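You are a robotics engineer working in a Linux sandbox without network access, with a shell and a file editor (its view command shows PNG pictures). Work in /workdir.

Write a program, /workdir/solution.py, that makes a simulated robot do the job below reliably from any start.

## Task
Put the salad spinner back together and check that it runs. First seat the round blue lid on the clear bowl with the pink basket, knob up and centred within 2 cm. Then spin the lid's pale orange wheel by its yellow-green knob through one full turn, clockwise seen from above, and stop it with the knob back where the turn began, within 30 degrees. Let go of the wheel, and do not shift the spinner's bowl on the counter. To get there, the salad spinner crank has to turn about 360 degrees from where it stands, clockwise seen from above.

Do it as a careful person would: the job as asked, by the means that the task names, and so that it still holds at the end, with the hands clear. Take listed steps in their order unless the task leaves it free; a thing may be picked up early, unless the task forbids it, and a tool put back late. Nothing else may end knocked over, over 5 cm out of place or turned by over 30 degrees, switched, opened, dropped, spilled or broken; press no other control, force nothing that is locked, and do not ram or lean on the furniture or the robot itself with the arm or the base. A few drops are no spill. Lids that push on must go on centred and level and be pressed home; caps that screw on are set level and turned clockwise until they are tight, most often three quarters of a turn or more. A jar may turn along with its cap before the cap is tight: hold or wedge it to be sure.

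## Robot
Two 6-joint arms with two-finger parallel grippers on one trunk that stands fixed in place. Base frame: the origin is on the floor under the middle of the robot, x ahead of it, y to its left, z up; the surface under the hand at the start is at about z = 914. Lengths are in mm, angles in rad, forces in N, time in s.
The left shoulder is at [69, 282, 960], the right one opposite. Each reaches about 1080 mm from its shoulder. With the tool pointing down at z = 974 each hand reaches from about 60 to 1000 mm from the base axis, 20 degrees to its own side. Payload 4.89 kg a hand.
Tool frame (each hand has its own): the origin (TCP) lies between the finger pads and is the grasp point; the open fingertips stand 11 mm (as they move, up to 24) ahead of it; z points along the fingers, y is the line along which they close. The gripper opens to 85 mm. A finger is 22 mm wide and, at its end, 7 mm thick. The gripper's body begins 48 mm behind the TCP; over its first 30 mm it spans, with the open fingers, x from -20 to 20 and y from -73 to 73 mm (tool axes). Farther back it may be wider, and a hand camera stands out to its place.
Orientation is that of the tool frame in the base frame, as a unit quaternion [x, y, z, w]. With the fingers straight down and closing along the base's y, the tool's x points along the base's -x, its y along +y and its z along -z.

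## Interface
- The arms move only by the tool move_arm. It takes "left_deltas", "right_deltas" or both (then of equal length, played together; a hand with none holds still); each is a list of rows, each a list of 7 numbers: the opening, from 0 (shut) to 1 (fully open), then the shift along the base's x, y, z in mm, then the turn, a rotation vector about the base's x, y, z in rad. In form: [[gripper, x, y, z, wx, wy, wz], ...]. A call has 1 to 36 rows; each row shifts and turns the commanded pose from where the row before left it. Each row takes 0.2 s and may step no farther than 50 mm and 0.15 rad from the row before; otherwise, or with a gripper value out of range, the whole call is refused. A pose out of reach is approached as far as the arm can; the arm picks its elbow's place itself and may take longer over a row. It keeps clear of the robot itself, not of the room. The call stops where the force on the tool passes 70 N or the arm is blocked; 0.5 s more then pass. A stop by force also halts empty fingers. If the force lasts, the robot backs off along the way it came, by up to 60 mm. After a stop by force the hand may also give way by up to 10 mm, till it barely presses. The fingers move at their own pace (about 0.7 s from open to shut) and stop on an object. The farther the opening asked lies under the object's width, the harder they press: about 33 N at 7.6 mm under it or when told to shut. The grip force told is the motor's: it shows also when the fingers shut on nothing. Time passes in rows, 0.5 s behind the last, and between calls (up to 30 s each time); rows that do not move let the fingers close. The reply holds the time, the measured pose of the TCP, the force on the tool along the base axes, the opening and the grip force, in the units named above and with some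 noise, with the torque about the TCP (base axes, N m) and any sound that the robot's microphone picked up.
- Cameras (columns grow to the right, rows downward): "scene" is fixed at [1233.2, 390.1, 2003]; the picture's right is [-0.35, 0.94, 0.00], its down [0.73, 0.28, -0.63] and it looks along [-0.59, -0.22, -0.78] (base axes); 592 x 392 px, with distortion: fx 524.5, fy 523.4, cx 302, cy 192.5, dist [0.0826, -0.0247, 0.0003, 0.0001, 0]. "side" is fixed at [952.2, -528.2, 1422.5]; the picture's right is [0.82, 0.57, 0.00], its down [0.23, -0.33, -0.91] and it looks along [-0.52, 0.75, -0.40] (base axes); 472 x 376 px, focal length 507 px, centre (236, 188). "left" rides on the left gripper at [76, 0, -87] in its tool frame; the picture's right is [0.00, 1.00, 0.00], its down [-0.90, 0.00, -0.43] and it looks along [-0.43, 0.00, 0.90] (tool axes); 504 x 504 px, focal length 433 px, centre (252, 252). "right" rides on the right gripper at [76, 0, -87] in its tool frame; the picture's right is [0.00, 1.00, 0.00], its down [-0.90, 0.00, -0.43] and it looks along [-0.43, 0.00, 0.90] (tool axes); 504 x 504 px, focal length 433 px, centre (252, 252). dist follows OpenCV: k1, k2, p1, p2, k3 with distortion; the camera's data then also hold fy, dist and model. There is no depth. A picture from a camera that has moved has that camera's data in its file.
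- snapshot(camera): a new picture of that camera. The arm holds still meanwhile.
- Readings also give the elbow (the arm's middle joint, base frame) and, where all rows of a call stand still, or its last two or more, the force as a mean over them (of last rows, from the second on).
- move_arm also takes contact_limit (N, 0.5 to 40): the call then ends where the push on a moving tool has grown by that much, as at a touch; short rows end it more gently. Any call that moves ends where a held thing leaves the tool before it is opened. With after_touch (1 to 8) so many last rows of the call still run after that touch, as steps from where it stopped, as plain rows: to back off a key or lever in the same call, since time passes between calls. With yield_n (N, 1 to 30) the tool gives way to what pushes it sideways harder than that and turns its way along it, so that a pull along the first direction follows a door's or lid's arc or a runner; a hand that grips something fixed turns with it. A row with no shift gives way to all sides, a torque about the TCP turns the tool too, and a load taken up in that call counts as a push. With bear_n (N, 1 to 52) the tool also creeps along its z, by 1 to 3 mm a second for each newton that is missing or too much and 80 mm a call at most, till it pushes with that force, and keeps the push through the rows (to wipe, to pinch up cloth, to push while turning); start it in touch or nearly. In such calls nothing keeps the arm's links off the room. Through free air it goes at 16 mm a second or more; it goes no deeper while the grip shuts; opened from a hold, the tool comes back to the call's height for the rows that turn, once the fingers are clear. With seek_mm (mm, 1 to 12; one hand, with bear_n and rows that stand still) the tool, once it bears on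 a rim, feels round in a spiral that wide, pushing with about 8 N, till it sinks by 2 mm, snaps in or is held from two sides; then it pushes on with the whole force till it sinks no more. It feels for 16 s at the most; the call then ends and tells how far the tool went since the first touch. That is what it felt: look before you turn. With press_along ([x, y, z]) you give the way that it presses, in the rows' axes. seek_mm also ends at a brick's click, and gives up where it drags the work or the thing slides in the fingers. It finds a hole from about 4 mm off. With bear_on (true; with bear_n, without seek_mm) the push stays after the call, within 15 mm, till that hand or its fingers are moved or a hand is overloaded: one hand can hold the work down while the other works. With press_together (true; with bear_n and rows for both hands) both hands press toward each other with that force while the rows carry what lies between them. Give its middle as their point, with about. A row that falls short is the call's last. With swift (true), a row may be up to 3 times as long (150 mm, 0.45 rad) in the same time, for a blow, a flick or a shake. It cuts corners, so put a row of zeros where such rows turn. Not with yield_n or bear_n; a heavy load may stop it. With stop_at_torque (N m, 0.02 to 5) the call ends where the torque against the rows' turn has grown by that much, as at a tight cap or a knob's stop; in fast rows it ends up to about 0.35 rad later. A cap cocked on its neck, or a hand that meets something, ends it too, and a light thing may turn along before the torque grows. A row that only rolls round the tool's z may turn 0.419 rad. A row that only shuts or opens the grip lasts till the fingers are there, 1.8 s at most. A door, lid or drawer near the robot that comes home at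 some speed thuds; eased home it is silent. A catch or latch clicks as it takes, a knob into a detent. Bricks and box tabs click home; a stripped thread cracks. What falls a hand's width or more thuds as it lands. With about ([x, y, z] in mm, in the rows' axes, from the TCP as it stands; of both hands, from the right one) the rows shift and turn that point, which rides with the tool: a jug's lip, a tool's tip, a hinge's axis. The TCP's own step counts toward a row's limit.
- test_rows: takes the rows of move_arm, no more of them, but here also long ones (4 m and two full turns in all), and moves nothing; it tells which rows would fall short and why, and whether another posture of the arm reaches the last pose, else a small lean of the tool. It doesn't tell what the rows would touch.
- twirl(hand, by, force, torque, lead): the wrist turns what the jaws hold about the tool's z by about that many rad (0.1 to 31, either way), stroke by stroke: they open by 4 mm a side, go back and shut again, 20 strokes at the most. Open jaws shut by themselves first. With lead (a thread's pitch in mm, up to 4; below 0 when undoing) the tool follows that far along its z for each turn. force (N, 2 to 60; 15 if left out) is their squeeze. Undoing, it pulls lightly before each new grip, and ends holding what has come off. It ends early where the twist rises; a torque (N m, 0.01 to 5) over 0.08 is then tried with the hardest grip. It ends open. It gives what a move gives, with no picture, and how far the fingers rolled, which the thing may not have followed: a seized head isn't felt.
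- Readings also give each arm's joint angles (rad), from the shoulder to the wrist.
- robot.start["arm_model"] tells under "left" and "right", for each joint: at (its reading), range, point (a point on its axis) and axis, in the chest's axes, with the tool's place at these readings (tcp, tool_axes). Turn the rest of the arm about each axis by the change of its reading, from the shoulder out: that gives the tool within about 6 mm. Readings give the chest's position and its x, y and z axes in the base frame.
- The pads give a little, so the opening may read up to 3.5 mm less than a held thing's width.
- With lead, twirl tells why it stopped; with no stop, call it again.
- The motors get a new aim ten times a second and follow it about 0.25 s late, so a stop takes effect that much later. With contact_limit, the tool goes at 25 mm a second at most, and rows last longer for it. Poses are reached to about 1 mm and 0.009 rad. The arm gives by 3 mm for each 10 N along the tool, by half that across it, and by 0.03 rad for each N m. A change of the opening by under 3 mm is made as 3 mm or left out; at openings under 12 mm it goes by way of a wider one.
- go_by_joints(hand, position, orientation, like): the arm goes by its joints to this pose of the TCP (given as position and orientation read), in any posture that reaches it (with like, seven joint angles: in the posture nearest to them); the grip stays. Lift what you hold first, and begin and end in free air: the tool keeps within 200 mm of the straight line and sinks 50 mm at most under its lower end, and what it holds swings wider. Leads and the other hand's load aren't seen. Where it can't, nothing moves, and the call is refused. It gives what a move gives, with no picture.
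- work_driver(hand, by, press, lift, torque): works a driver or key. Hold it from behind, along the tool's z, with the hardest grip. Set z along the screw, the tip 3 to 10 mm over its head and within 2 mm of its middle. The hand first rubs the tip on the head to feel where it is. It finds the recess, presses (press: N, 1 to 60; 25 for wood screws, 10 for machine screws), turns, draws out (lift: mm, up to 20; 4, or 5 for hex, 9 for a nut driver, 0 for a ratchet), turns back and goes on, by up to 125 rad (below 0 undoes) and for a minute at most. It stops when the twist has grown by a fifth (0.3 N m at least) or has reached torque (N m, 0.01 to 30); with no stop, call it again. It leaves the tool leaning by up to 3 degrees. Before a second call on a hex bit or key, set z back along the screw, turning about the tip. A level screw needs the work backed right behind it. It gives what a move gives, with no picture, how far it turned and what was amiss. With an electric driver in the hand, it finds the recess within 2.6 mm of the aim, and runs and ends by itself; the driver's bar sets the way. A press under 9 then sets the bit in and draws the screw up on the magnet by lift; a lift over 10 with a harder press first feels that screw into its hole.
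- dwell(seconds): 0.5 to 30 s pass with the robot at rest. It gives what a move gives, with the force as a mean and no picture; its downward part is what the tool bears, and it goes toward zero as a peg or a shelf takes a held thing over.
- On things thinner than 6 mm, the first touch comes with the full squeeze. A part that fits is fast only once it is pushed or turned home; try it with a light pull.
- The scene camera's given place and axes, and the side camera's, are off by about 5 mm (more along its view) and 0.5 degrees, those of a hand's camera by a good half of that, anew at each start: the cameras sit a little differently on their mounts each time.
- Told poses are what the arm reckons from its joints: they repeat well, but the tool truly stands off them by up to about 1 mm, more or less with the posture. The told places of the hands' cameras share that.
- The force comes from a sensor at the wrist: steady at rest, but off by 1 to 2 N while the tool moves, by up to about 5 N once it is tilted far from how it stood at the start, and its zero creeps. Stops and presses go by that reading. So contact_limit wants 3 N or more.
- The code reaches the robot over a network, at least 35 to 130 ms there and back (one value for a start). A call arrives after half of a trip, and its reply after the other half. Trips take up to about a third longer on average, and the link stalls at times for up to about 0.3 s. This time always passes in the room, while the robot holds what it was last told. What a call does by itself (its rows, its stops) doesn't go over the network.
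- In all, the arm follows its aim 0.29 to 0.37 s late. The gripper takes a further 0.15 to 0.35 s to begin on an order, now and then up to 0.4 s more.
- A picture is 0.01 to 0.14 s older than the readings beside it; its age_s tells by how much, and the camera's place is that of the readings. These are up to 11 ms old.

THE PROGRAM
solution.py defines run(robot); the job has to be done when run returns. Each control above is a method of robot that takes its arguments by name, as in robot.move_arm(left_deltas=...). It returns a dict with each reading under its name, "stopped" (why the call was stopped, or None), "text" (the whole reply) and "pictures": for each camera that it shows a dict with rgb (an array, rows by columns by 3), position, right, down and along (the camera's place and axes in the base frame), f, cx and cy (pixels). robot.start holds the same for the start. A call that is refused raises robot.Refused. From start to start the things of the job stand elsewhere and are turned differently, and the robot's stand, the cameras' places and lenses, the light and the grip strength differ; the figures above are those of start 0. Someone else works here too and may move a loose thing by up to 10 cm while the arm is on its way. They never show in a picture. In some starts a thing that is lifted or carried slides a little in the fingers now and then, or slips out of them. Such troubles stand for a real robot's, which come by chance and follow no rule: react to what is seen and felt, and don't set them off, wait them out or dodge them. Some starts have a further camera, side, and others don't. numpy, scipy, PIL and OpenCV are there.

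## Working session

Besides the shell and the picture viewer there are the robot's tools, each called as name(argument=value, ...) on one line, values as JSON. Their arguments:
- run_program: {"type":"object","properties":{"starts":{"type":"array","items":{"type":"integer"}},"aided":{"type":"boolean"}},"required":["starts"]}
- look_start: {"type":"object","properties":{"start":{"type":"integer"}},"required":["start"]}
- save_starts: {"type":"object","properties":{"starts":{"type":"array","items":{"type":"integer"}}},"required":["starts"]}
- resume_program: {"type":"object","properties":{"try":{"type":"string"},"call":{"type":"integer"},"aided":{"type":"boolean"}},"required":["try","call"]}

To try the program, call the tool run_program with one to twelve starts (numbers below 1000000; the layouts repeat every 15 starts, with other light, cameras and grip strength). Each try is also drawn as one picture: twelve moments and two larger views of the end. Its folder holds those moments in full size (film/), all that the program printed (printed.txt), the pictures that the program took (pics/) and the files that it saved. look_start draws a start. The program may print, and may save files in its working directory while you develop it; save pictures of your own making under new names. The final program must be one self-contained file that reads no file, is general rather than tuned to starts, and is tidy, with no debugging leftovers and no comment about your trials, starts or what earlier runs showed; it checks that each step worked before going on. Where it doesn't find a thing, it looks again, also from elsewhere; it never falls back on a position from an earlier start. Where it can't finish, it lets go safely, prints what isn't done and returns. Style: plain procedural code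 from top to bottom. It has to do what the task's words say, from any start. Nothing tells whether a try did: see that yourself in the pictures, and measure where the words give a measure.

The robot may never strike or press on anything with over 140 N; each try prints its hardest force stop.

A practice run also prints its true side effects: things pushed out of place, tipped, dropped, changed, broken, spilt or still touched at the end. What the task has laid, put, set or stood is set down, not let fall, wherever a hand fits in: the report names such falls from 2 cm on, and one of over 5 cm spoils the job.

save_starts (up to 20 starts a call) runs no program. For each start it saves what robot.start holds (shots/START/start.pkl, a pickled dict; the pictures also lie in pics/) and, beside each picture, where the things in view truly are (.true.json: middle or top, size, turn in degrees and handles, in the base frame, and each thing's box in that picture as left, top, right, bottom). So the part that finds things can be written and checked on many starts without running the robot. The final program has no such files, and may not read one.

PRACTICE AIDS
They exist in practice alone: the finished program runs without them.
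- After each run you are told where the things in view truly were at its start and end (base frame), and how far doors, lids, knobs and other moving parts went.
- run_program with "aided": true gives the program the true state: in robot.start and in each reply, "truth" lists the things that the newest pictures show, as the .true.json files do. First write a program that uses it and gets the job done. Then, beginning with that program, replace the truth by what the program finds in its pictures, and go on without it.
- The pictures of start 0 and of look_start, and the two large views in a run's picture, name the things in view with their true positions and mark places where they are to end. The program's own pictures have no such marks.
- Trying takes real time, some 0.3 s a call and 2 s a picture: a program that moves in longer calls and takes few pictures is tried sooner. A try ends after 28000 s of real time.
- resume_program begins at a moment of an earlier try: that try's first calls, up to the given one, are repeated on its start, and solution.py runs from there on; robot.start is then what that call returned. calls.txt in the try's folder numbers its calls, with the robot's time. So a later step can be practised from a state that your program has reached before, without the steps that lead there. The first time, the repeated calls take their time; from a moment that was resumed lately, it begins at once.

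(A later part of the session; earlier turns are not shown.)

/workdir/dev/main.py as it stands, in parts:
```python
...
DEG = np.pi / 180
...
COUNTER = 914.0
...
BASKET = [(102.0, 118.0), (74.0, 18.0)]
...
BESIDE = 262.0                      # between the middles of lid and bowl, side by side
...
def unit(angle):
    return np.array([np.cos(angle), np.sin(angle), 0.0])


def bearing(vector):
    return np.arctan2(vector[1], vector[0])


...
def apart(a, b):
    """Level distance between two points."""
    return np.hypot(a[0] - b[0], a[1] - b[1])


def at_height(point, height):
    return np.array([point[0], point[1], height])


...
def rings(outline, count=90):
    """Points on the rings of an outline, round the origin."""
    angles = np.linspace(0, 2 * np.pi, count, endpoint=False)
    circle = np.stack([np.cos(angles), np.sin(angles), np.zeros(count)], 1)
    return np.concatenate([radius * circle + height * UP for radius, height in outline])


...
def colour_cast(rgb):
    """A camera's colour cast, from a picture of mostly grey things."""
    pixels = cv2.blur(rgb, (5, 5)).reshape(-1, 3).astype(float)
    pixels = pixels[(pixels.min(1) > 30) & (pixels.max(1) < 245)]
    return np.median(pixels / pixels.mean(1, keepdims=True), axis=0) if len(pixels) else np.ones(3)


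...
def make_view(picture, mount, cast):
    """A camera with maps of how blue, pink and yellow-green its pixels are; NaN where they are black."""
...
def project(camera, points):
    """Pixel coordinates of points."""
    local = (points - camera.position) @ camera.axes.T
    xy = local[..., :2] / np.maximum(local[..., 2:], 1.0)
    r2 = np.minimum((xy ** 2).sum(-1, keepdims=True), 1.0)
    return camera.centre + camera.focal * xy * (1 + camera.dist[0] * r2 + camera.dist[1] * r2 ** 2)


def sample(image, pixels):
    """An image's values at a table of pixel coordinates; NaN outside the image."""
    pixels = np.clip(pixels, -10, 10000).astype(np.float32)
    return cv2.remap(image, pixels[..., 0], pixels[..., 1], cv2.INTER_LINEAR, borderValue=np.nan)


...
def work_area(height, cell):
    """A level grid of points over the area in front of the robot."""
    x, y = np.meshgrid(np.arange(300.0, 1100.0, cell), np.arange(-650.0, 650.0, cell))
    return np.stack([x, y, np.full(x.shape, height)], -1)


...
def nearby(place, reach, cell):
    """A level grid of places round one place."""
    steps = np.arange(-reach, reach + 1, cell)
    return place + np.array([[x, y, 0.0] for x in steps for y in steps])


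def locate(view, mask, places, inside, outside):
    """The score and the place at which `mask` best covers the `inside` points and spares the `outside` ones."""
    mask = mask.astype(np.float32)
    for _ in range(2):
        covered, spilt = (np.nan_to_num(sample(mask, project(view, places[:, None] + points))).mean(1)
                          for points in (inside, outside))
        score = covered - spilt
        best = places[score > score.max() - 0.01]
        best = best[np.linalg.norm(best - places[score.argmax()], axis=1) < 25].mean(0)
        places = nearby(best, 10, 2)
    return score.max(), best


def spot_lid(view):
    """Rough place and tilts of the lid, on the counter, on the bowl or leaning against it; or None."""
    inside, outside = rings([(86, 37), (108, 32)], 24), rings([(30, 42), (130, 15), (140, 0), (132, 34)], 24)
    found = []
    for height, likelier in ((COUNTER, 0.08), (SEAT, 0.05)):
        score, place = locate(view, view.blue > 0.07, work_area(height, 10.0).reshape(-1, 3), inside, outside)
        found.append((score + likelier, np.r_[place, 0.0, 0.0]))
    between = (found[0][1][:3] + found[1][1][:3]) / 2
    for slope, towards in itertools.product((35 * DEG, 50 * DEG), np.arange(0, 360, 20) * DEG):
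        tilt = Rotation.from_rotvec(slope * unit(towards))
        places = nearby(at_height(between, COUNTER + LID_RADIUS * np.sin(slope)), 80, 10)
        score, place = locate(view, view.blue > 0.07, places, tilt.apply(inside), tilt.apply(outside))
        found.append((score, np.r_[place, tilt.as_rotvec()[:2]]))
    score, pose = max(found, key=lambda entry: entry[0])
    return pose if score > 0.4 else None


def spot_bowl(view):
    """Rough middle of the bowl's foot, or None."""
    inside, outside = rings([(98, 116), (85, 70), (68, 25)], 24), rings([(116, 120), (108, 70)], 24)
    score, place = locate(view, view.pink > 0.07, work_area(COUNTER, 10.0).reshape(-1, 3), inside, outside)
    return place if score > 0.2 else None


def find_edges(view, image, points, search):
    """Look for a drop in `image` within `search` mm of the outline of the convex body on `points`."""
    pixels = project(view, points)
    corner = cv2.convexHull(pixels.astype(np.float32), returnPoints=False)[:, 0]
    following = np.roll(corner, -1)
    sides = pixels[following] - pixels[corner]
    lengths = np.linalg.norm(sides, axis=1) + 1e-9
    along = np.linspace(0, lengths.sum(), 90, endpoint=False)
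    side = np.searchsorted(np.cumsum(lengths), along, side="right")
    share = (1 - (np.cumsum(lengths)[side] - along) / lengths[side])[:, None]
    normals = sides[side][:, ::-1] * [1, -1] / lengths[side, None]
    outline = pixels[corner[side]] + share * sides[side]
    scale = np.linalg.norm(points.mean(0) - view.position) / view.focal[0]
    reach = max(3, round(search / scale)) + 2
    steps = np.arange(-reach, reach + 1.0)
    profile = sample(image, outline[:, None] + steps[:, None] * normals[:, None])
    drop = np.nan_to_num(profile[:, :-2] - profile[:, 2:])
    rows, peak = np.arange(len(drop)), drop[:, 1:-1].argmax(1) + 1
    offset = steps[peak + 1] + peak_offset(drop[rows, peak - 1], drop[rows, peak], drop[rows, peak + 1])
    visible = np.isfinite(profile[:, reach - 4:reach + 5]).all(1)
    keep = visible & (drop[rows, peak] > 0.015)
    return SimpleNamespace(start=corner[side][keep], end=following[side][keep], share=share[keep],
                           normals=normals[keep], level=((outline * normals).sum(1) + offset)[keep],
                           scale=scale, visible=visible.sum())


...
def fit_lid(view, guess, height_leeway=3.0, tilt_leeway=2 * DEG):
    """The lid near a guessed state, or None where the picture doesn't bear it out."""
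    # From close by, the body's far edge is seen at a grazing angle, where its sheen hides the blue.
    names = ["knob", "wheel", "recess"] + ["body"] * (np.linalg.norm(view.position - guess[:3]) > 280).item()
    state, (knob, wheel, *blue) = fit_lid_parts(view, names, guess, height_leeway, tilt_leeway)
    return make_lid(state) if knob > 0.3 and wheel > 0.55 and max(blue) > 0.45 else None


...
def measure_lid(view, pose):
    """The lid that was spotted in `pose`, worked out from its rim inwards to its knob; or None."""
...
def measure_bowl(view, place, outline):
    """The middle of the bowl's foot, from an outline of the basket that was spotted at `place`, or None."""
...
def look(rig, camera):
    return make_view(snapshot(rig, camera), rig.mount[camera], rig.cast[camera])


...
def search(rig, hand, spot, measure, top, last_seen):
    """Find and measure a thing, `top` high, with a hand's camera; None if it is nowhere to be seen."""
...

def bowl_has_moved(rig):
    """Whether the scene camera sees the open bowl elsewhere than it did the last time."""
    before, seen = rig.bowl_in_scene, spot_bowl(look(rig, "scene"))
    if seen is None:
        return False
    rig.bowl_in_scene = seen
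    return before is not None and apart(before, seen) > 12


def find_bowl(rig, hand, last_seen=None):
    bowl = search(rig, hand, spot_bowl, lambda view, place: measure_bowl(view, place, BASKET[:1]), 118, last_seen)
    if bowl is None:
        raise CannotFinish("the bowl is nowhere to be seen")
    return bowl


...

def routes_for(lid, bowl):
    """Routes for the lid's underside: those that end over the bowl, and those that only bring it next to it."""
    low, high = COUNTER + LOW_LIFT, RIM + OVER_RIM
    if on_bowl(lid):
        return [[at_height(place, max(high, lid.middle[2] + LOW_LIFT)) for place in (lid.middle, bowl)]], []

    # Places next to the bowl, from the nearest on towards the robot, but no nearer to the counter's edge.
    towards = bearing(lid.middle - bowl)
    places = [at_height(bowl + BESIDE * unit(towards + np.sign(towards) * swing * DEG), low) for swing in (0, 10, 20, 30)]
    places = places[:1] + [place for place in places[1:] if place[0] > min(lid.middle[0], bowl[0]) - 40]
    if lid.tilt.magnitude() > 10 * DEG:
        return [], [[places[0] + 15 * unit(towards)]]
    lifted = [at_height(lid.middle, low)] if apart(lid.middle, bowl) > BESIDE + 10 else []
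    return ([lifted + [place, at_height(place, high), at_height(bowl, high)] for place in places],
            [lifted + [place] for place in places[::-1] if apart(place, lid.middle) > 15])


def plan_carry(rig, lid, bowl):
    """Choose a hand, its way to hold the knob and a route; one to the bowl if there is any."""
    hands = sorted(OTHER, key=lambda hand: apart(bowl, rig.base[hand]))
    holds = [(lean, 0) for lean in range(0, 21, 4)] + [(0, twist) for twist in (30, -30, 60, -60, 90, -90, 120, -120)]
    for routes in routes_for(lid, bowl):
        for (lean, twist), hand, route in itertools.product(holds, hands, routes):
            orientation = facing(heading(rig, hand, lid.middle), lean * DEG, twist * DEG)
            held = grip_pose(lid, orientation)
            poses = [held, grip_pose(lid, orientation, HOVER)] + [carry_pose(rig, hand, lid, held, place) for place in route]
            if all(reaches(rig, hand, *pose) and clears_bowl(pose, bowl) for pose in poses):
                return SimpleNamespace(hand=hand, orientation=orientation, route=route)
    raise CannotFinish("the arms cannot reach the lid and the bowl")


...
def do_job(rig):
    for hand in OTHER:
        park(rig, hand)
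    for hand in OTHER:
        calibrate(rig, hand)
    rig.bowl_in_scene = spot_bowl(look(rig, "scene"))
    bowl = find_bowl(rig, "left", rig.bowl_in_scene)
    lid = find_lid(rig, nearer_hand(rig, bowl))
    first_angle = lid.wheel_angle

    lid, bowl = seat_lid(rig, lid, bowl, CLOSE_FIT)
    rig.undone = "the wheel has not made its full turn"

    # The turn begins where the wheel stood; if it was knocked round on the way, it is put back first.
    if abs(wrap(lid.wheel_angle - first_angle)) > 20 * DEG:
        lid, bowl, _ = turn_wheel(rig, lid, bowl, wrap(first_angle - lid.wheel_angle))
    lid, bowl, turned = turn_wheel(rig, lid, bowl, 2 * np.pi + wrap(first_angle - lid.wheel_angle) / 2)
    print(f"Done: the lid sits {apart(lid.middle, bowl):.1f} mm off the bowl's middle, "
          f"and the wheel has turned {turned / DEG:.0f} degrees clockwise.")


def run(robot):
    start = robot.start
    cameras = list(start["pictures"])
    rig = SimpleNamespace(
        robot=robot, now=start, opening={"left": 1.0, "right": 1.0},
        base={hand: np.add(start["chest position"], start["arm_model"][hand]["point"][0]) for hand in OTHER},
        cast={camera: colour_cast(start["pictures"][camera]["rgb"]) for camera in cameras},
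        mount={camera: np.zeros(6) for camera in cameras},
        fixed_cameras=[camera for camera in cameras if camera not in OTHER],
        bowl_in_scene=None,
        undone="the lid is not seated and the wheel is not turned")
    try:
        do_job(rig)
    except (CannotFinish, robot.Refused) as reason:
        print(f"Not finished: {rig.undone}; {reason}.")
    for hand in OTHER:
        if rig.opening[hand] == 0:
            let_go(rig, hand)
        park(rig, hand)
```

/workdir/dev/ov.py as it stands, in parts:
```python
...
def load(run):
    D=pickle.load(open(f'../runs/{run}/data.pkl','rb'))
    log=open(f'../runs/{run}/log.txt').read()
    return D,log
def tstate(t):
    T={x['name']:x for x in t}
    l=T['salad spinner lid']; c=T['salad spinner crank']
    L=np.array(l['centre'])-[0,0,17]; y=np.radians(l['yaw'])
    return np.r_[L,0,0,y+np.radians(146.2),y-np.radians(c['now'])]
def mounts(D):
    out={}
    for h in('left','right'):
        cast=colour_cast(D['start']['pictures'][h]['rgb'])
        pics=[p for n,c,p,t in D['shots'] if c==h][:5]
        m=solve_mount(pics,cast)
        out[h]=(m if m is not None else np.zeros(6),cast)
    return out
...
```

View /workdir/dev/ov.png

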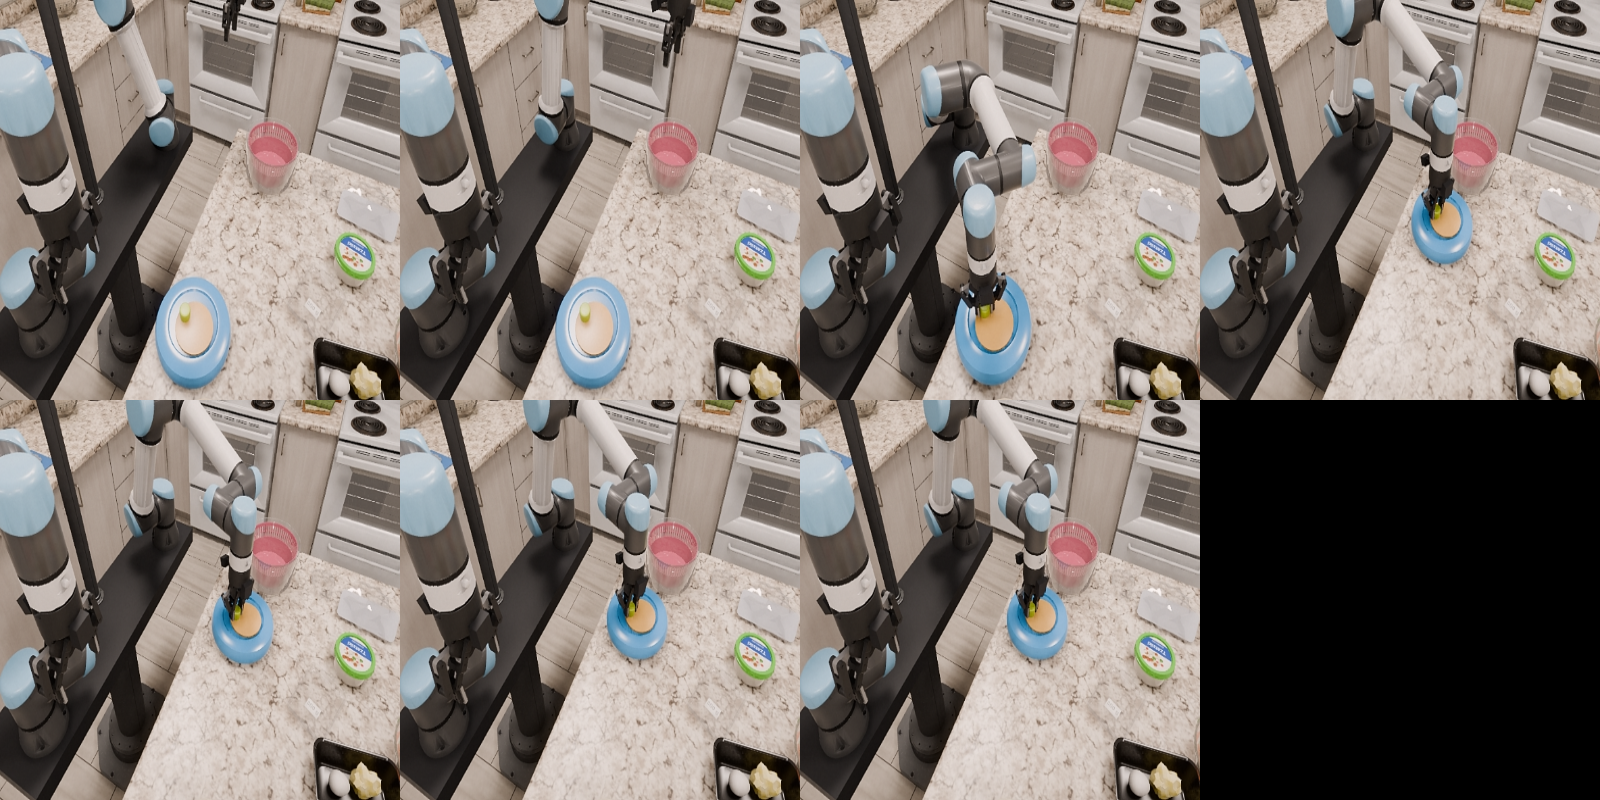

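```bash
cd /workdir; python3 - <<'EOF'
s=open('dev/main.py').read()
a=s.index('def locate('); b=s.index('def spot_lid')
s=s[:a]+'''def likeness(view, mask, places, inside, outside):
    """For each place, how well `mask` covers the `inside` points round it and spares the `outside` ones."""
    covered, spilt = (np.nan_to_num(sample(mask.astype(np.float32), project(view, places[:, None] + points))).mean(1)
                      for points in (inside, outside))
    return covered - spilt


def locate(view, mask, places, inside, outside):
    """The best likeness among and between the places, and where it is."""
    for _ in range(2):
        score = likeness(view, mask, places, inside, outside)
        best = places[score > score.max() - 0.01]
        best = best[np.linalg.norm(best - places[score.argmax()], axis=1) < 25].mean(0)
        places = nearby(best, 10, 2)
    return score.max(), best


'''+s[b:]
a=s.index('def spot_bowl('); b=s.index('def find_edges')
s=s[:a]+'''def spot_bowl(view, expected=None):
    """Rough middle of the bowl's foot, or None; the expected place, unless another looks clearly better."""
    inside, outside = rings([(98, 116), (85, 70), (68, 25)], 24), rings([(116, 120), (108, 70)], 24)
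    score, place = locate(view, view.pink > 0.07, work_area(COUNTER, 10.0).reshape(-1, 3), inside, outside)
    if expected is not None and score < likeness(view, view.pink > 0.07, expected[None], inside, outside)[0] + 0.2:
        return expected
    return place if score > 0.2 else None


'''+s[b:]
a=s.index('def bowl_has_moved('); b=s.index('def find_bowl')
s=s[:a]+'''def bowl_has_moved(rig):
    """Whether the scene camera sees the open bowl elsewhere than it did before."""
    before, seen = rig.bowl_in_scene, spot_bowl(look(rig, "scene"), rig.bowl_in_scene)
    if seen is None:
        return False
    rig.bowl_in_scene = seen
    return before is not None and apart(before, seen) > 12


'''+s[b:]
s=s.replace("def routes_for(lid, bowl):","def routes_for(rig, lid, bowl):").replace("in routes_for(lid, bowl)","in routes_for(rig, lid, bowl)")
a=s.index('    # Places next to the bowl, from'); b=s.index('def plan_carry')
s=s[:a]+'''    towards = bearing(lid.middle - bowl)
    if lid.tilt.magnitude() > 10 * DEG:
        return [], [[at_height(bowl + (BESIDE + 15) * unit(towards), low)]]
    places = [at_height(bowl + BESIDE * unit(towards + swing * DEG), low) for swing in sorted(range(-30, 31, 10), key=abs)]
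    places = [place for place in places if place[0] > rig.safe_from_edge] or [max(places, key=lambda place: place[0])]
    nearest = min(places, key=lambda place: place[0])
    lifted = [at_height(lid.middle, low)] if apart(lid.middle, bowl) > BESIDE + 10 else []
    return ([lifted + [place, at_height(place, high), at_height(bowl, high)] for place in places],
            [lifted + [nearest]] if apart(nearest, lid.middle) > 15 else [])


'''+s[b:]
s=s.replace('''    first_angle = lid.wheel_angle

''','''    first_angle = lid.wheel_angle
    rig.safe_from_edge = min(lid.middle[0], bowl[0]) - 30

''')
s=s.replace("        bowl_in_scene=None,\n","        bowl_in_scene=None, safe_from_edge=None,\n")
s=s.replace("max(blue) > 0.45","max(blue) > 0.3")
open('dev/main.py','w').write(s)
EOF
cd dev; cat > t_moved.py <<'EOF'
import pickle, glob, os
from ov import *
inside, outside = rings([(98, 116), (85, 70), (68, 25)], 24), rings([(116, 120), (108, 70)], 24)
for path in sorted(glob.glob('../runs/01[478]_*')):
    D,log=load(os.path.basename(path)); cast=colour_cast(D['start']['pictures']['scene']['rgb']); ref=None; o=[]; mv=[]
    for n,c,p,t in D['shots']:
        if c!='scene': continue
        v=make_view(p,np.zeros(6),cast)
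        sc,pl=locate(v, v.pink > 0.07, work_area(COUNTER, 10.0).reshape(-1, 3), inside, outside)
        if ref is None: ref=pl; s0=sc
        o.append(sc-likeness(v,v.pink>.07,ref[None],inside,outside)[0])
        mv.append(sc-likeness(v,v.pink>.07,np.array([ref+50*unit(a) for a in np.arange(0,6.2,.5)]),inside,outside).max())
    print(path[8:],'%.2f unmoved<=%.2f moved50>=%.2f'%(s0,max(o),np.median(mv)),end=' | ')
EOF
python3 t_moved.py
cat > t_stress.py <<'EOF'
import pickle, glob, os, main
from ov import *
from multiprocessing import Pool
def alter(rgb,gain,cast,noise,blur,rng):
    x=(rgb/255.)**2.2*gain*np.array(cast)
    x=np.clip(x,0,1)**(1/2.2)*255
    if blur: x=cv2.GaussianBlur(x,(0,0),blur)
    return np.clip(x+rng.normal(0,noise,x.shape),0,255).astype(np.uint8)
ALT={'bright':(1.8,[1,1,1],2,0),'dark':(.35,[1,1,1],5,0),'warm':(1.2,[1.25,1,.75],3,0),'cold':(1.2,[.8,1,1.25],3,0),'blur':(1,[1,1,1],6,1.5)}
def one(path):
    out=[]; rng=np.random.default_rng(1)
    run=os.path.basename(path); D,log=load(run)
    if not os.path.exists(path+'/mounts.pkl'): pickle.dump(mounts(D),open(path+'/mounts.pkl','wb'))
    M=pickle.load(open(path+'/mounts.pkl','rb')); L=log.split('\n')
    near=[int(re.search(r'#(\d+)',L[i-2]).group(1)) for i,l in enumerate(L) if 'fit_lid -> lid' in l and 'snap' in L[i-2]]
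    wide=[int(re.search(r'#(\d+)',L[i-1]).group(1)) for i,l in enumerate(L) if 'spot_lid -> [' in l and ('snap left' in L[i-1] or 'snap right' in L[i-1])]
    bowl=[int(re.search(r'#(\d+)',L[i-3]).group(1)) for i,l in enumerate(L) if 'measure_bowl -> [' in l and 'snap' in L[i-3]][:1]
    for name,a in ALT.items():
      for n,c,p,t in D['shots']:
        T={x['name']:x for x in t}
        if n not in near[::3]+wide[:2]+bowl: continue
        v=make_view(dict(p,rgb=alter(p['rgb'],*a,rng)),M[c][0],colour_cast(alter(D['start']['pictures'][c]['rgb'],*a,rng)))
        if n in bowl:
            sp=spot_bowl(v); b=None if sp is None else measure_bowl(v,sp,BASKET[:1])
            out.append((name,'bowl',run,n,99 if b is None else apart(b,T['salad spinner']['centre']))); continue
        if 'salad spinner crank' not in T: continue
        ts=tstate(t)
        if n in near: lid=fit_lid(v,ts+[1,-1,0,0,0,.02,.02])
        else:
            sp=spot_lid(v); lid=None if sp is None else measure_lid(v,sp)
        out.append((name,'near' if n in near else 'wide',run,n,99 if lid is None else np.linalg.norm(lid.middle-ts[:3])))
    return out
if __name__=='__main__':
    R=[r for o in Pool(2).map(one,[p for pat in sys.argv[1:] for p in sorted(glob.glob('../runs/'+pat))]) for r in o]
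    for name in ALT:
        for kind in('bowl','wide','near'):
            r=[x for x in R if x[:2]==(name,kind)]
            print(name,kind,len(r),'med %.1f'%np.median([x[4] for x in r]),[(x[2][9:],x[3],round(x[4])) for x in r if x[4]>4][:8])
EOF
echo; export OMP_NUM_THREADS=1; time python3 t_stress.py '018_*'
```

```text
014_start1 0.76 unmoved<=0.01 moved50>=0.35 | 014_start12 0.63 unmoved<=0.01 moved50>=0.24 | 014_start13 0.49 unmoved<=0.00 moved50>=0.21 | 014_start24 0.53 unmoved<=0.01 moved50>=0.33 | 014_start3 0.56 unmoved<=0.00 moved50>=0.26 | 014_start9 0.68 unmoved<=0.02 moved50>=0.28 | 017_start6000 0.74 unmoved<=0.07 moved50>=0.35 | 017_start6018 0.66 unmoved<=0.00 moved50>=0.30 | 017_start6039 0.60 unmoved<=0.06 moved50>=0.25 | 017_start6047 0.59 unmoved<=0.01 moved50>=0.18 | 017_start6073 0.69 unmoved<=0.07 moved50>=0.31 | 018_start10 0.46 unmoved<=0.09 moved50>=0.19 | 018_start11 0.68 unmoved<=0.02 moved50>=0.28 | 018_start12 0.63 unmoved<=0.01 moved50>=0.24 | 018_start14 0.70 unmoved<=0.02 moved50>=0.27 | 018_start2 0.67 unmoved<=0.01 moved50>=0.48 | 018_start23 0.61 unmoved<=0.04 moved50>=0.34 | 018_start4 0.69 unmoved<=0.00 moved50>=0.29 | 018_start5 0.28 unmoved<=0.05 moved50>=0.12 | 018_start6 0.59 unmoved<=0.05 moved50>=0.31 | 018_start61 0.57 unmoved<=0.04 moved50>=0.32 | 018_start7 0.66 unmoved<=-0.00 moved50>=0.27 | 018_start8 0.83 unmoved<=0.00 moved50>=0.48 | 
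bright bowl 12 med 0.6 [('8', 39, 99)]
bright wide 24 med 1.0 [('11', 44, 99), ('2', 44, 99), ('5', 47, 99), ('5', 50, 99), ('7', 44, 99), ('8', 44, 99)]
bright near 52 med 1.4 []
dark bowl 12 med 0.7 []
dark wide 24 med 0.9 [('5', 47, 99)]
dark near 52 med 1.5 []
warm bowl 12 med 0.6 []
warm wide 24 med 1.0 [('5', 47, 99), ('5', 50, 99), ('8', 82, 99)]
warm near 52 med 1.5 []
cold bowl 12 med 0.7 []
cold wide 24 med 1.0 [('5', 47, 99)]
cold near 52 med 1.5 []
blur bowl 12 med 0.5 []
blur wide 24 med 0.9 [('5', 47, 99)]
blur near 52 med 1.4 []
real	1m56.397s
user	3m35.841s
sys	0m10.036s
```

```bash
cd /workdir; ls; wc -l dev/main.py; sed -n 1,420p dev/main.py
```

```text
dev
pics
runs
shots
solution.py
start0
789 dev/main.py
"""Seat the salad spinner's lid on its bowl, then crank the lid's wheel through one clockwise turn.

The lid is carried by its knob. To crank, the knob is held loosely between the fingers while
the hand circles the wheel's axis, so that hardly any side force reaches the bowl.
Lengths are in mm and angles in rad, in the base frame.
"""
import itertools
from types import SimpleNamespace

import cv2
import numpy as np
from scipy.optimize import least_squares
from scipy.spatial.transform import Rotation

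DEG = np.pi / 180
UP = np.array([0.0, 0.0, 1.0])
OTHER = {"left": "right", "right": "left"}
SIDE = {"left": 1, "right": -1}

# The spinner. Outlines are rings of (radius, height over the thing's underside).
COUNTER = 914.0
RIM = COUNTER + 128.0
SEAT = RIM - 2.0                    # underside of the seated lid
LID_RADIUS, BOWL_RADIUS = 118.0, 113.0
LID_PARTS = {"body": [(117.5, 0.0), (118.6, 17.0), (113.0, 32.0), (77.6, 38.5)],
             "recess": [(77.6, 38.5)],
             "wheel": [(58.0, 36.6), (58.0, 41.7)],
             "knob": [(16.0, 43.3), (16.0, 65.3), (14.8, 66.6)]}
BASKET = [(102.0, 118.0), (74.0, 18.0)]
WHEEL_OFFSET = 14.8                 # from the lid's middle to the wheel's axis
CRANK_RADIUS = 38.2                 # from the wheel's axis to the knob
KNOB_MIDDLE = 55.5                  # height at which the pads meet the knob
KNOB_WIDTH = 33.0

# The robot.
HAND_CAMERA = np.array([76.0, 0.0, -87.0])
HAND_CORNERS = np.array([[x, y, -48.0] for x in (-20, 20) for y in (-62, 0, 62)]
                        + [[x, y, -60.0] for x in (60, 105) for y in (-25, 25)])
FULL_GAP = 85.0
PAD_GIVE = 2.0
STRADDLE, CAGE = 0.62, 0.48         # openings to pass over the knob and to hold it loosely
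MOST_STRETCH = 800.0                # from shoulder to wrist
MOST_TWIST = 150 * DEG              # of the wrist, either way

# Clearances.
HOVER = 45.0                        # of the hand over its place at the knob
LOW_LIFT = 15.0                     # of the carried lid over the counter
OVER_RIM = 25.0                     # of the carried lid over the bowl
BESIDE = 262.0                      # between the middles of lid and bowl, side by side
CLOSE_FIT, ROUGH_FIT = 4.0, 12.0    # how far off the bowl's middle the lid should be, and may be

# Passes of an outline fit: how far from the outline edges are sought, and how closely they should lie on it.
COARSE = ((20, 7.0), (13, 4.0), (9, 2.0))
FINE = ((9, 3.0), (6, 1.5), (4, 0.8), (3, 0.6))


class CannotFinish(Exception):
    """The job cannot go on; the message says why."""


# ---------------------------------------------------------------------------------- geometry

def unit(angle):
    return np.array([np.cos(angle), np.sin(angle), 0.0])


def bearing(vector):
    return np.arctan2(vector[1], vector[0])


def wrap(angle):
    return (angle + np.pi) % (2 * np.pi) - np.pi


def apart(a, b):
    """Level distance between two points."""
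    return np.hypot(a[0] - b[0], a[1] - b[1])


def at_height(point, height):
    return np.array([point[0], point[1], height])


def spin(angle):
    return Rotation.from_rotvec(angle * UP)


def rings(outline, count=90):
    """Points on the rings of an outline, round the origin."""
    angles = np.linspace(0, 2 * np.pi, count, endpoint=False)
    circle = np.stack([np.cos(angles), np.sin(angles), np.zeros(count)], 1)
    return np.concatenate([radius * circle + height * UP for radius, height in outline])


def make_lid(state):
    """The lid from x, y, z of its underside, two tilts, and the bearings of its wheel and crank."""
    tilt = Rotation.from_rotvec([state[3], state[4], 0.0])
    axle = state[:3] + tilt.apply(WHEEL_OFFSET * unit(state[5]))
    knob = axle + tilt.apply(CRANK_RADIUS * unit(state[6]))
    return SimpleNamespace(state=state, middle=state[:3], tilt=tilt, axle=axle, knob=knob,
                           wheel_angle=state[5] - state[6])


def moved_lid(lid, before, after):
    """Where a held lid is after the hand has gone from one pose to another."""
    turn = after[1] * before[1].inv()
    normal = (turn * lid.tilt).apply(UP)
    yaw = turn.as_rotvec()[2]
    middle = after[0] + turn.apply(lid.middle - before[0])
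    return make_lid(np.r_[middle, np.cross(UP, normal)[:2], lid.state[5:] + yaw])


# ----------------------------------------------------------------------------------- pictures

def colour_cast(rgb):
    """A camera's colour cast, from a picture of mostly grey things."""
    pixels = cv2.blur(rgb, (5, 5)).reshape(-1, 3).astype(float)
    pixels = pixels[(pixels.min(1) > 30) & (pixels.max(1) < 245)]
    return np.median(pixels / pixels.mean(1, keepdims=True), axis=0) if len(pixels) else np.ones(3)


def make_camera(picture, mount):
    """A picture's camera, its told pose corrected by `mount` (a shift and a turn in its own axes)."""
    axes = np.array([picture["right"], picture["down"], picture["along"]], float)
    return SimpleNamespace(
        position=np.array(picture["position"], float) + mount[:3] @ axes,
        axes=Rotation.from_rotvec(mount[3:]).as_matrix() @ axes,
        focal=np.array([picture["f"], picture.get("fy", picture["f"])]),
        centre=np.array([picture["cx"], picture["cy"]]),
        dist=picture.get("dist", np.zeros(5)))


def make_view(picture, mount, cast):
    """A camera with maps of how blue, pink and yellow-green its pixels are; NaN where they are black."""
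    view = make_camera(picture, mount)
    raw = cv2.GaussianBlur(picture["rgb"].astype(np.float32), (0, 0), 0.8)
    burnt = np.clip((raw.min(2, keepdims=True) - 225) / 25, 0, 1)
    balanced = raw / (cast + burnt * (1 - cast)).astype(np.float32) + 10
    black = (raw.max(2) < 0.3 * np.percentile(raw.max(2), 75)).astype(np.uint8)
    balanced[cv2.dilate(black, np.ones((3, 3))) > 0] = np.nan
    r, g, b = np.moveaxis(balanced, 2, 0)
    view.blue = (b - r) / (b + r)
    view.green = np.minimum((1.5 * g - r - 0.5 * b) / (r + g), (g - b) / (g + b))
    view.pink = np.where(view.blue < 0.12, (r + 0.5 * b - 1.5 * g) / (r + g), np.nan)
    view.grey = np.where((np.abs(view.blue) < 0.15) & (view.pink < 0.06), g, np.nan)
    return view


def project(camera, points):
    """Pixel coordinates of points."""
    local = (points - camera.position) @ camera.axes.T
    xy = local[..., :2] / np.maximum(local[..., 2:], 1.0)
    r2 = np.minimum((xy ** 2).sum(-1, keepdims=True), 1.0)
    return camera.centre + camera.focal * xy * (1 + camera.dist[0] * r2 + camera.dist[1] * r2 ** 2)


def sample(image, pixels):
    """An image's values at a table of pixel coordinates; NaN outside the image."""
    pixels = np.clip(pixels, -10, 10000).astype(np.float32)
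    return cv2.remap(image, pixels[..., 0], pixels[..., 1], cv2.INTER_LINEAR, borderValue=np.nan)


def peak_offset(before, peak, after):
    """Where the parabola through three neighbouring values has its top."""
    return np.clip(0.5 * (before - after) / np.minimum(before - 2 * peak + after, -1e-9), -1, 1)


def work_area(height, cell):
    """A level grid of points over the area in front of the robot."""
    x, y = np.meshgrid(np.arange(300.0, 1100.0, cell), np.arange(-650.0, 650.0, cell))
    return np.stack([x, y, np.full(x.shape, height)], -1)


def match_grain(plan, other, half=18, search=14):
    """Yield (row, column, shift) for patches of one plan of the counter that are found in another."""
    wide = half + search
    for row, col in itertools.product(*(range(wide, size - wide, 20) for size in plan.shape)):
        patch = plan[row - half:row + half + 1, col - half:col + half + 1]
        area = other[row - wide:row + wide + 1, col - wide:col + wide + 1]
        if patch.std() > 3 and area.std() > 3:
            score = cv2.matchTemplate(area, patch, cv2.TM_CCOEFF_NORMED)
            v, u = np.unravel_index(score.argmax(), score.shape)
            if score[v, u] > 0.75 and 0 < min(u, v) and max(u, v) < 2 * search:
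                yield row, col, [u - search + peak_offset(*score[v, u - 1:u + 2]),
                                 v - search + peak_offset(*score[v - 1:v + 2, u]), 0.0]


def solve_mount(pictures, cast):
    """The mount error that makes the counter's grain agree between a hand's pictures, or None."""
    grid = work_area(COUNTER, 1.0)
    told = [make_view(picture, np.zeros(6), cast) for picture in pictures]
    plans = [sample(view.grey, project(view, grid)) for view in told]
    matches = [(i, j, grid[row, col], grid[row, col] + shift)
               for i, j in itertools.combinations(range(len(plans)), 2)
               for row, col, shift in match_grain(plans[i], plans[j])]
    if len(matches) < 40:
        return None
    first, second, here, there = map(np.array, zip(*matches))

    def corrected(index, points, mount):
        true = [make_camera(picture, mount) for picture in pictures]
        turns = np.array([a.axes.T @ b.axes for a, b in zip(true, told)])[index]
        rays = np.einsum("nij,nj->ni", turns, points - np.array([view.position for view in told])[index])
        origins = np.array([camera.position for camera in true])[index]
        return (origins + rays * ((COUNTER - origins[:, 2:]) / rays[:, 2:]))[:, :2]

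    def misfit(mount):
        gaps = corrected(first, here, mount) - corrected(second, there, mount)
        return np.r_[gaps.ravel(), mount / [5, 5, 5, 0.01, 0.01, 0.01]]

    mount = np.zeros(6)
    for loss in ("soft_l1", "cauchy"):
        mount = least_squares(misfit, mount, loss=loss, f_scale=0.5, x_scale="jac").x
    return mount if np.median(np.abs(misfit(mount))) < 0.8 else None


def nearby(place, reach, cell):
    """A level grid of places round one place."""
    steps = np.arange(-reach, reach + 1, cell)
    return place + np.array([[x, y, 0.0] for x in steps for y in steps])


def likeness(view, mask, places, inside, outside):
    """For each place, how well `mask` covers the `inside` points round it and spares the `outside` ones."""
    covered, spilt = (np.nan_to_num(sample(mask.astype(np.float32), project(view, places[:, None] + points))).mean(1)
                      for points in (inside, outside))
    return covered - spilt


def locate(view, mask, places, inside, outside):
    """The best likeness among and between the places, and where it is."""
    for _ in range(2):
        score = likeness(view, mask, places, inside, outside)
        best = places[score > score.max() - 0.01]
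        best = best[np.linalg.norm(best - places[score.argmax()], axis=1) < 25].mean(0)
        places = nearby(best, 10, 2)
    return score.max(), best


def spot_lid(view):
    """Rough place and tilts of the lid, on the counter, on the bowl or leaning against it; or None."""
    inside, outside = rings([(86, 37), (108, 32)], 24), rings([(30, 42), (130, 15), (140, 0), (132, 34)], 24)
    found = []
    for height, likelier in ((COUNTER, 0.08), (SEAT, 0.05)):
        score, place = locate(view, view.blue > 0.07, work_area(height, 10.0).reshape(-1, 3), inside, outside)
        found.append((score + likelier, np.r_[place, 0.0, 0.0]))
    between = (found[0][1][:3] + found[1][1][:3]) / 2
    for slope, towards in itertools.product((35 * DEG, 50 * DEG), np.arange(0, 360, 20) * DEG):
        tilt = Rotation.from_rotvec(slope * unit(towards))
        places = nearby(at_height(between, COUNTER + LID_RADIUS * np.sin(slope)), 80, 10)
        score, place = locate(view, view.blue > 0.07, places, tilt.apply(inside), tilt.apply(outside))
        found.append((score, np.r_[place, tilt.as_rotvec()[:2]]))
    score, pose = max(found, key=lambda entry: entry[0])
    return pose if score > 0.4 else None


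def spot_bowl(view, expected=None):
    """Rough middle of the bowl's foot, or None; the expected place, unless another looks clearly better."""
    inside, outside = rings([(98, 116), (85, 70), (68, 25)], 24), rings([(116, 120), (108, 70)], 24)
    score, place = locate(view, view.pink > 0.07, work_area(COUNTER, 10.0).reshape(-1, 3), inside, outside)
    if expected is not None and score < likeness(view, view.pink > 0.07, expected[None], inside, outside)[0] + 0.2:
        return expected
    return place if score > 0.2 else None


def find_edges(view, image, points, search):
    """Look for a drop in `image` within `search` mm of the outline of the convex body on `points`."""
    pixels = project(view, points)
    corner = cv2.convexHull(pixels.astype(np.float32), returnPoints=False)[:, 0]
    following = np.roll(corner, -1)
    sides = pixels[following] - pixels[corner]
    lengths = np.linalg.norm(sides, axis=1) + 1e-9
    along = np.linspace(0, lengths.sum(), 90, endpoint=False)
    side = np.searchsorted(np.cumsum(lengths), along, side="right")
    share = (1 - (np.cumsum(lengths)[side] - along) / lengths[side])[:, None]
    normals = sides[side][:, ::-1] * [1, -1] / lengths[side, None]
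    outline = pixels[corner[side]] + share * sides[side]
    scale = np.linalg.norm(points.mean(0) - view.position) / view.focal[0]
    reach = max(3, round(search / scale)) + 2
    steps = np.arange(-reach, reach + 1.0)
    profile = sample(image, outline[:, None] + steps[:, None] * normals[:, None])
    drop = np.nan_to_num(profile[:, :-2] - profile[:, 2:])
    rows, peak = np.arange(len(drop)), drop[:, 1:-1].argmax(1) + 1
    offset = steps[peak + 1] + peak_offset(drop[rows, peak - 1], drop[rows, peak], drop[rows, peak + 1])
    visible = np.isfinite(profile[:, reach - 4:reach + 5]).all(1)
    keep = visible & (drop[rows, peak] > 0.015)
    return SimpleNamespace(start=corner[side][keep], end=following[side][keep], share=share[keep],
                           normals=normals[keep], level=((outline * normals).sum(1) + offset)[keep],
                           scale=scale, visible=visible.sum())


def edge_misses(view, points, edges):
    """How far, in mm, a body's outline lies outside the edges found for it."""
    outline = project(view, points[edges.start] + edges.share * (points[edges.end] - points[edges.start]))
    return ((outline * edges.normals).sum(1) - edges.level) * edges.scale


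def fit_outlines(view, images, bodies, guess, leeway, passes=FINE):
    """Fit a state, so that the outlines of `bodies(state)` lie on edges in `images`.

    Returns the state and, for each body, the share of its visible outline that agrees.
    """
    state = guess
    for search, tolerance in passes:
        found = [find_edges(view, image, points, search) for image, points in zip(images, bodies(state))]

        def misfit(trial):
            misses = np.concatenate([edge_misses(view, *pair) for pair in zip(bodies(trial), found)])
            return np.r_[np.sign(misses) * np.sqrt(np.log1p((misses / tolerance) ** 2)), (trial - guess) / leeway]

        state = least_squares(misfit, state, x_scale="jac", max_nfev=25).x
    return state, [(np.abs(edge_misses(view, points, edges)) < 1.5 * max(1, edges.scale)).sum() / max(edges.visible, 25)
                   for points, edges in zip(bodies(state), found)]


def fit_lid_parts(view, names, guess, height_leeway, tilt_leeway, passes=FINE):
    """Fit the lid's state by the outlines of the parts named."""
    def bodies(state):
        lid = make_lid(state)
        origins = {"body": lid.middle, "recess": lid.middle, "wheel": lid.axle, "knob": lid.knob}
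        return [origins[name] + lid.tilt.apply(rings(LID_PARTS[name])) for name in names]

    images = {"body": view.blue, "recess": view.blue, "wheel": -view.blue, "knob": view.green}
    leeway = np.array([20, 20, height_leeway, tilt_leeway, tilt_leeway, 0.3, 0.3])
    return fit_outlines(view, [images[name] for name in names], bodies, guess, leeway, passes)


def fit_lid(view, guess, height_leeway=3.0, tilt_leeway=2 * DEG):
    """The lid near a guessed state, or None where the picture doesn't bear it out."""
    # From close by, the body's far edge is seen at a grazing angle, where its sheen hides the blue.
    names = ["knob", "wheel", "recess"] + ["body"] * (np.linalg.norm(view.position - guess[:3]) > 280).item()
    state, (knob, wheel, *blue) = fit_lid_parts(view, names, guess, height_leeway, tilt_leeway)
    return make_lid(state) if knob > 0.3 and wheel > 0.55 and max(blue) > 0.3 else None


def best_bearing(view, image, middle, tilt, radius, disc):
    """The bearing from `middle` at which a disc of points, `radius` away, finds the most in `image`."""
    angles = np.arange(0, 360, 4) * DEG
    places = middle + radius * tilt.apply([unit(angle) for angle in angles])
    return angles[np.nan_to_num(sample(image, project(view, places[:, None] + tilt.apply(disc)))).mean(1).argmax()]


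def measure_lid(view, pose):
    """The lid that was spotted in `pose`, worked out from its rim inwards to its knob; or None."""
    state, _ = fit_lid_parts(view, ["body"], np.r_[pose, 0.0, 0.0], 10, 3 * DEG, COARSE)
    lid = make_lid(state)
    state[5] = best_bearing(view, -np.clip(view.blue, -0.05, 0.1), lid.middle, lid.tilt, WHEEL_OFFSET,
                            rings([(48, 41), (55, 41)], 36))
    state, _ = fit_lid_parts(view, ["body", "wheel"], state, 30, 15 * DEG, COARSE)
    lid = make_lid(state)
    state[6] = best_bearing(view, np.clip(view.green, 0, 0.08), lid.axle, lid.tilt, CRANK_RADIUS,
                            rings([(5, 66), (13, 66), (13, 46)], 12))
    lid = fit_lid(view, state, 30, 15 * DEG)
    if lid is not None and lid.tilt.magnitude() < 5 * DEG:
        for height, tilt_leeway in ((COUNTER, 0.02 * DEG), (SEAT, 0.5 * DEG)):
            if abs(lid.middle[2] - height) < 8:
                return fit_lid(view, np.r_[lid.middle[:2], height, 0, 0, lid.state[5:]], 0.2, tilt_leeway)
    return lid


def measure_bowl(view, place, outline):
    """The middle of the bowl's foot, from an outline of the basket that was spotted at `place`, or None."""
    def bodies(xy):
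        return [at_height(xy, COUNTER) + rings(outline)]

    xy, (agreed,) = fit_outlines(view, (view.pink,), bodies, place[:2], 20.0)
    return at_height(xy, COUNTER) if agreed > 0.4 else None


# ------------------------------------------------------------------------------------- motion

def pose_of(rig, hand):
    return np.array(rig.now[hand + "_position"], float), Rotation.from_quat(rig.now[hand + "_orientation"])


def heading(rig, hand, point):
    """The bearing of a point from an arm's base."""
    return bearing(point - rig.base[hand])


def facing(towards, lean=0.0, twist=0.0):
    """Fingers down with the camera looking along `towards`; then twisted, and leant that way."""
    return spin(towards) * Rotation.from_rotvec([0, -lean, 0]) * spin(twist) * Rotation.from_quat([0, 1, 0, 0])


def reaches(rig, hand, position, orientation):
    """Whether the arm takes this pose with its elbow still bent."""
    wrist = position - orientation.apply([0, 0, 242.0])
    out = np.sqrt(max(apart(wrist, rig.base[hand]) ** 2 - 134.0 ** 2, 0)) - 100.0
    return np.hypot(out, wrist[2] - rig.base[hand][2]) < MOST_STRETCH


def follow(rig, hand, poses, step=40.0, **limits):
    """Lead a hand through poses on straight lines. Returns whether it arrived without being stopped."""
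    rows, (position, orientation) = [], pose_of(rig, hand)
    for goal, turned in poses:
        shift, turn = goal - position, (turned * orientation.inv()).as_rotvec()
        count = int(max(np.linalg.norm(shift) / step, np.linalg.norm(turn) / 0.14)) + 1
        rows += [[rig.opening[hand], *(shift / count).tolist(), *(turn / count).tolist()]] * count
        position, orientation = goal, turned
    for first in range(0, len(rows), 36):
        rig.now = rig.robot.move_arm(**{hand + "_deltas": rows[first:first + 36]}, **limits)
        if rig.now["stopped"]:
            return False
    return np.linalg.norm(pose_of(rig, hand)[0] - position) < 6


def rise(rig, hand, by, **limits):
    position, orientation = pose_of(rig, hand)
    return follow(rig, hand, [(position + by * UP, orientation)], **limits)


def set_opening(rig, hand, opening):
    if opening != rig.opening[hand]:
        rig.opening[hand] = opening
        rig.now = rig.robot.move_arm(**{hand + "_deltas": [[opening, 0, 0, 0, 0, 0, 0]] * 2})


def clear_above(rig, hand, position, orientation):
    """A pose over the given one that is above all of the spinner; nearer the robot if the reach needs it."""
```

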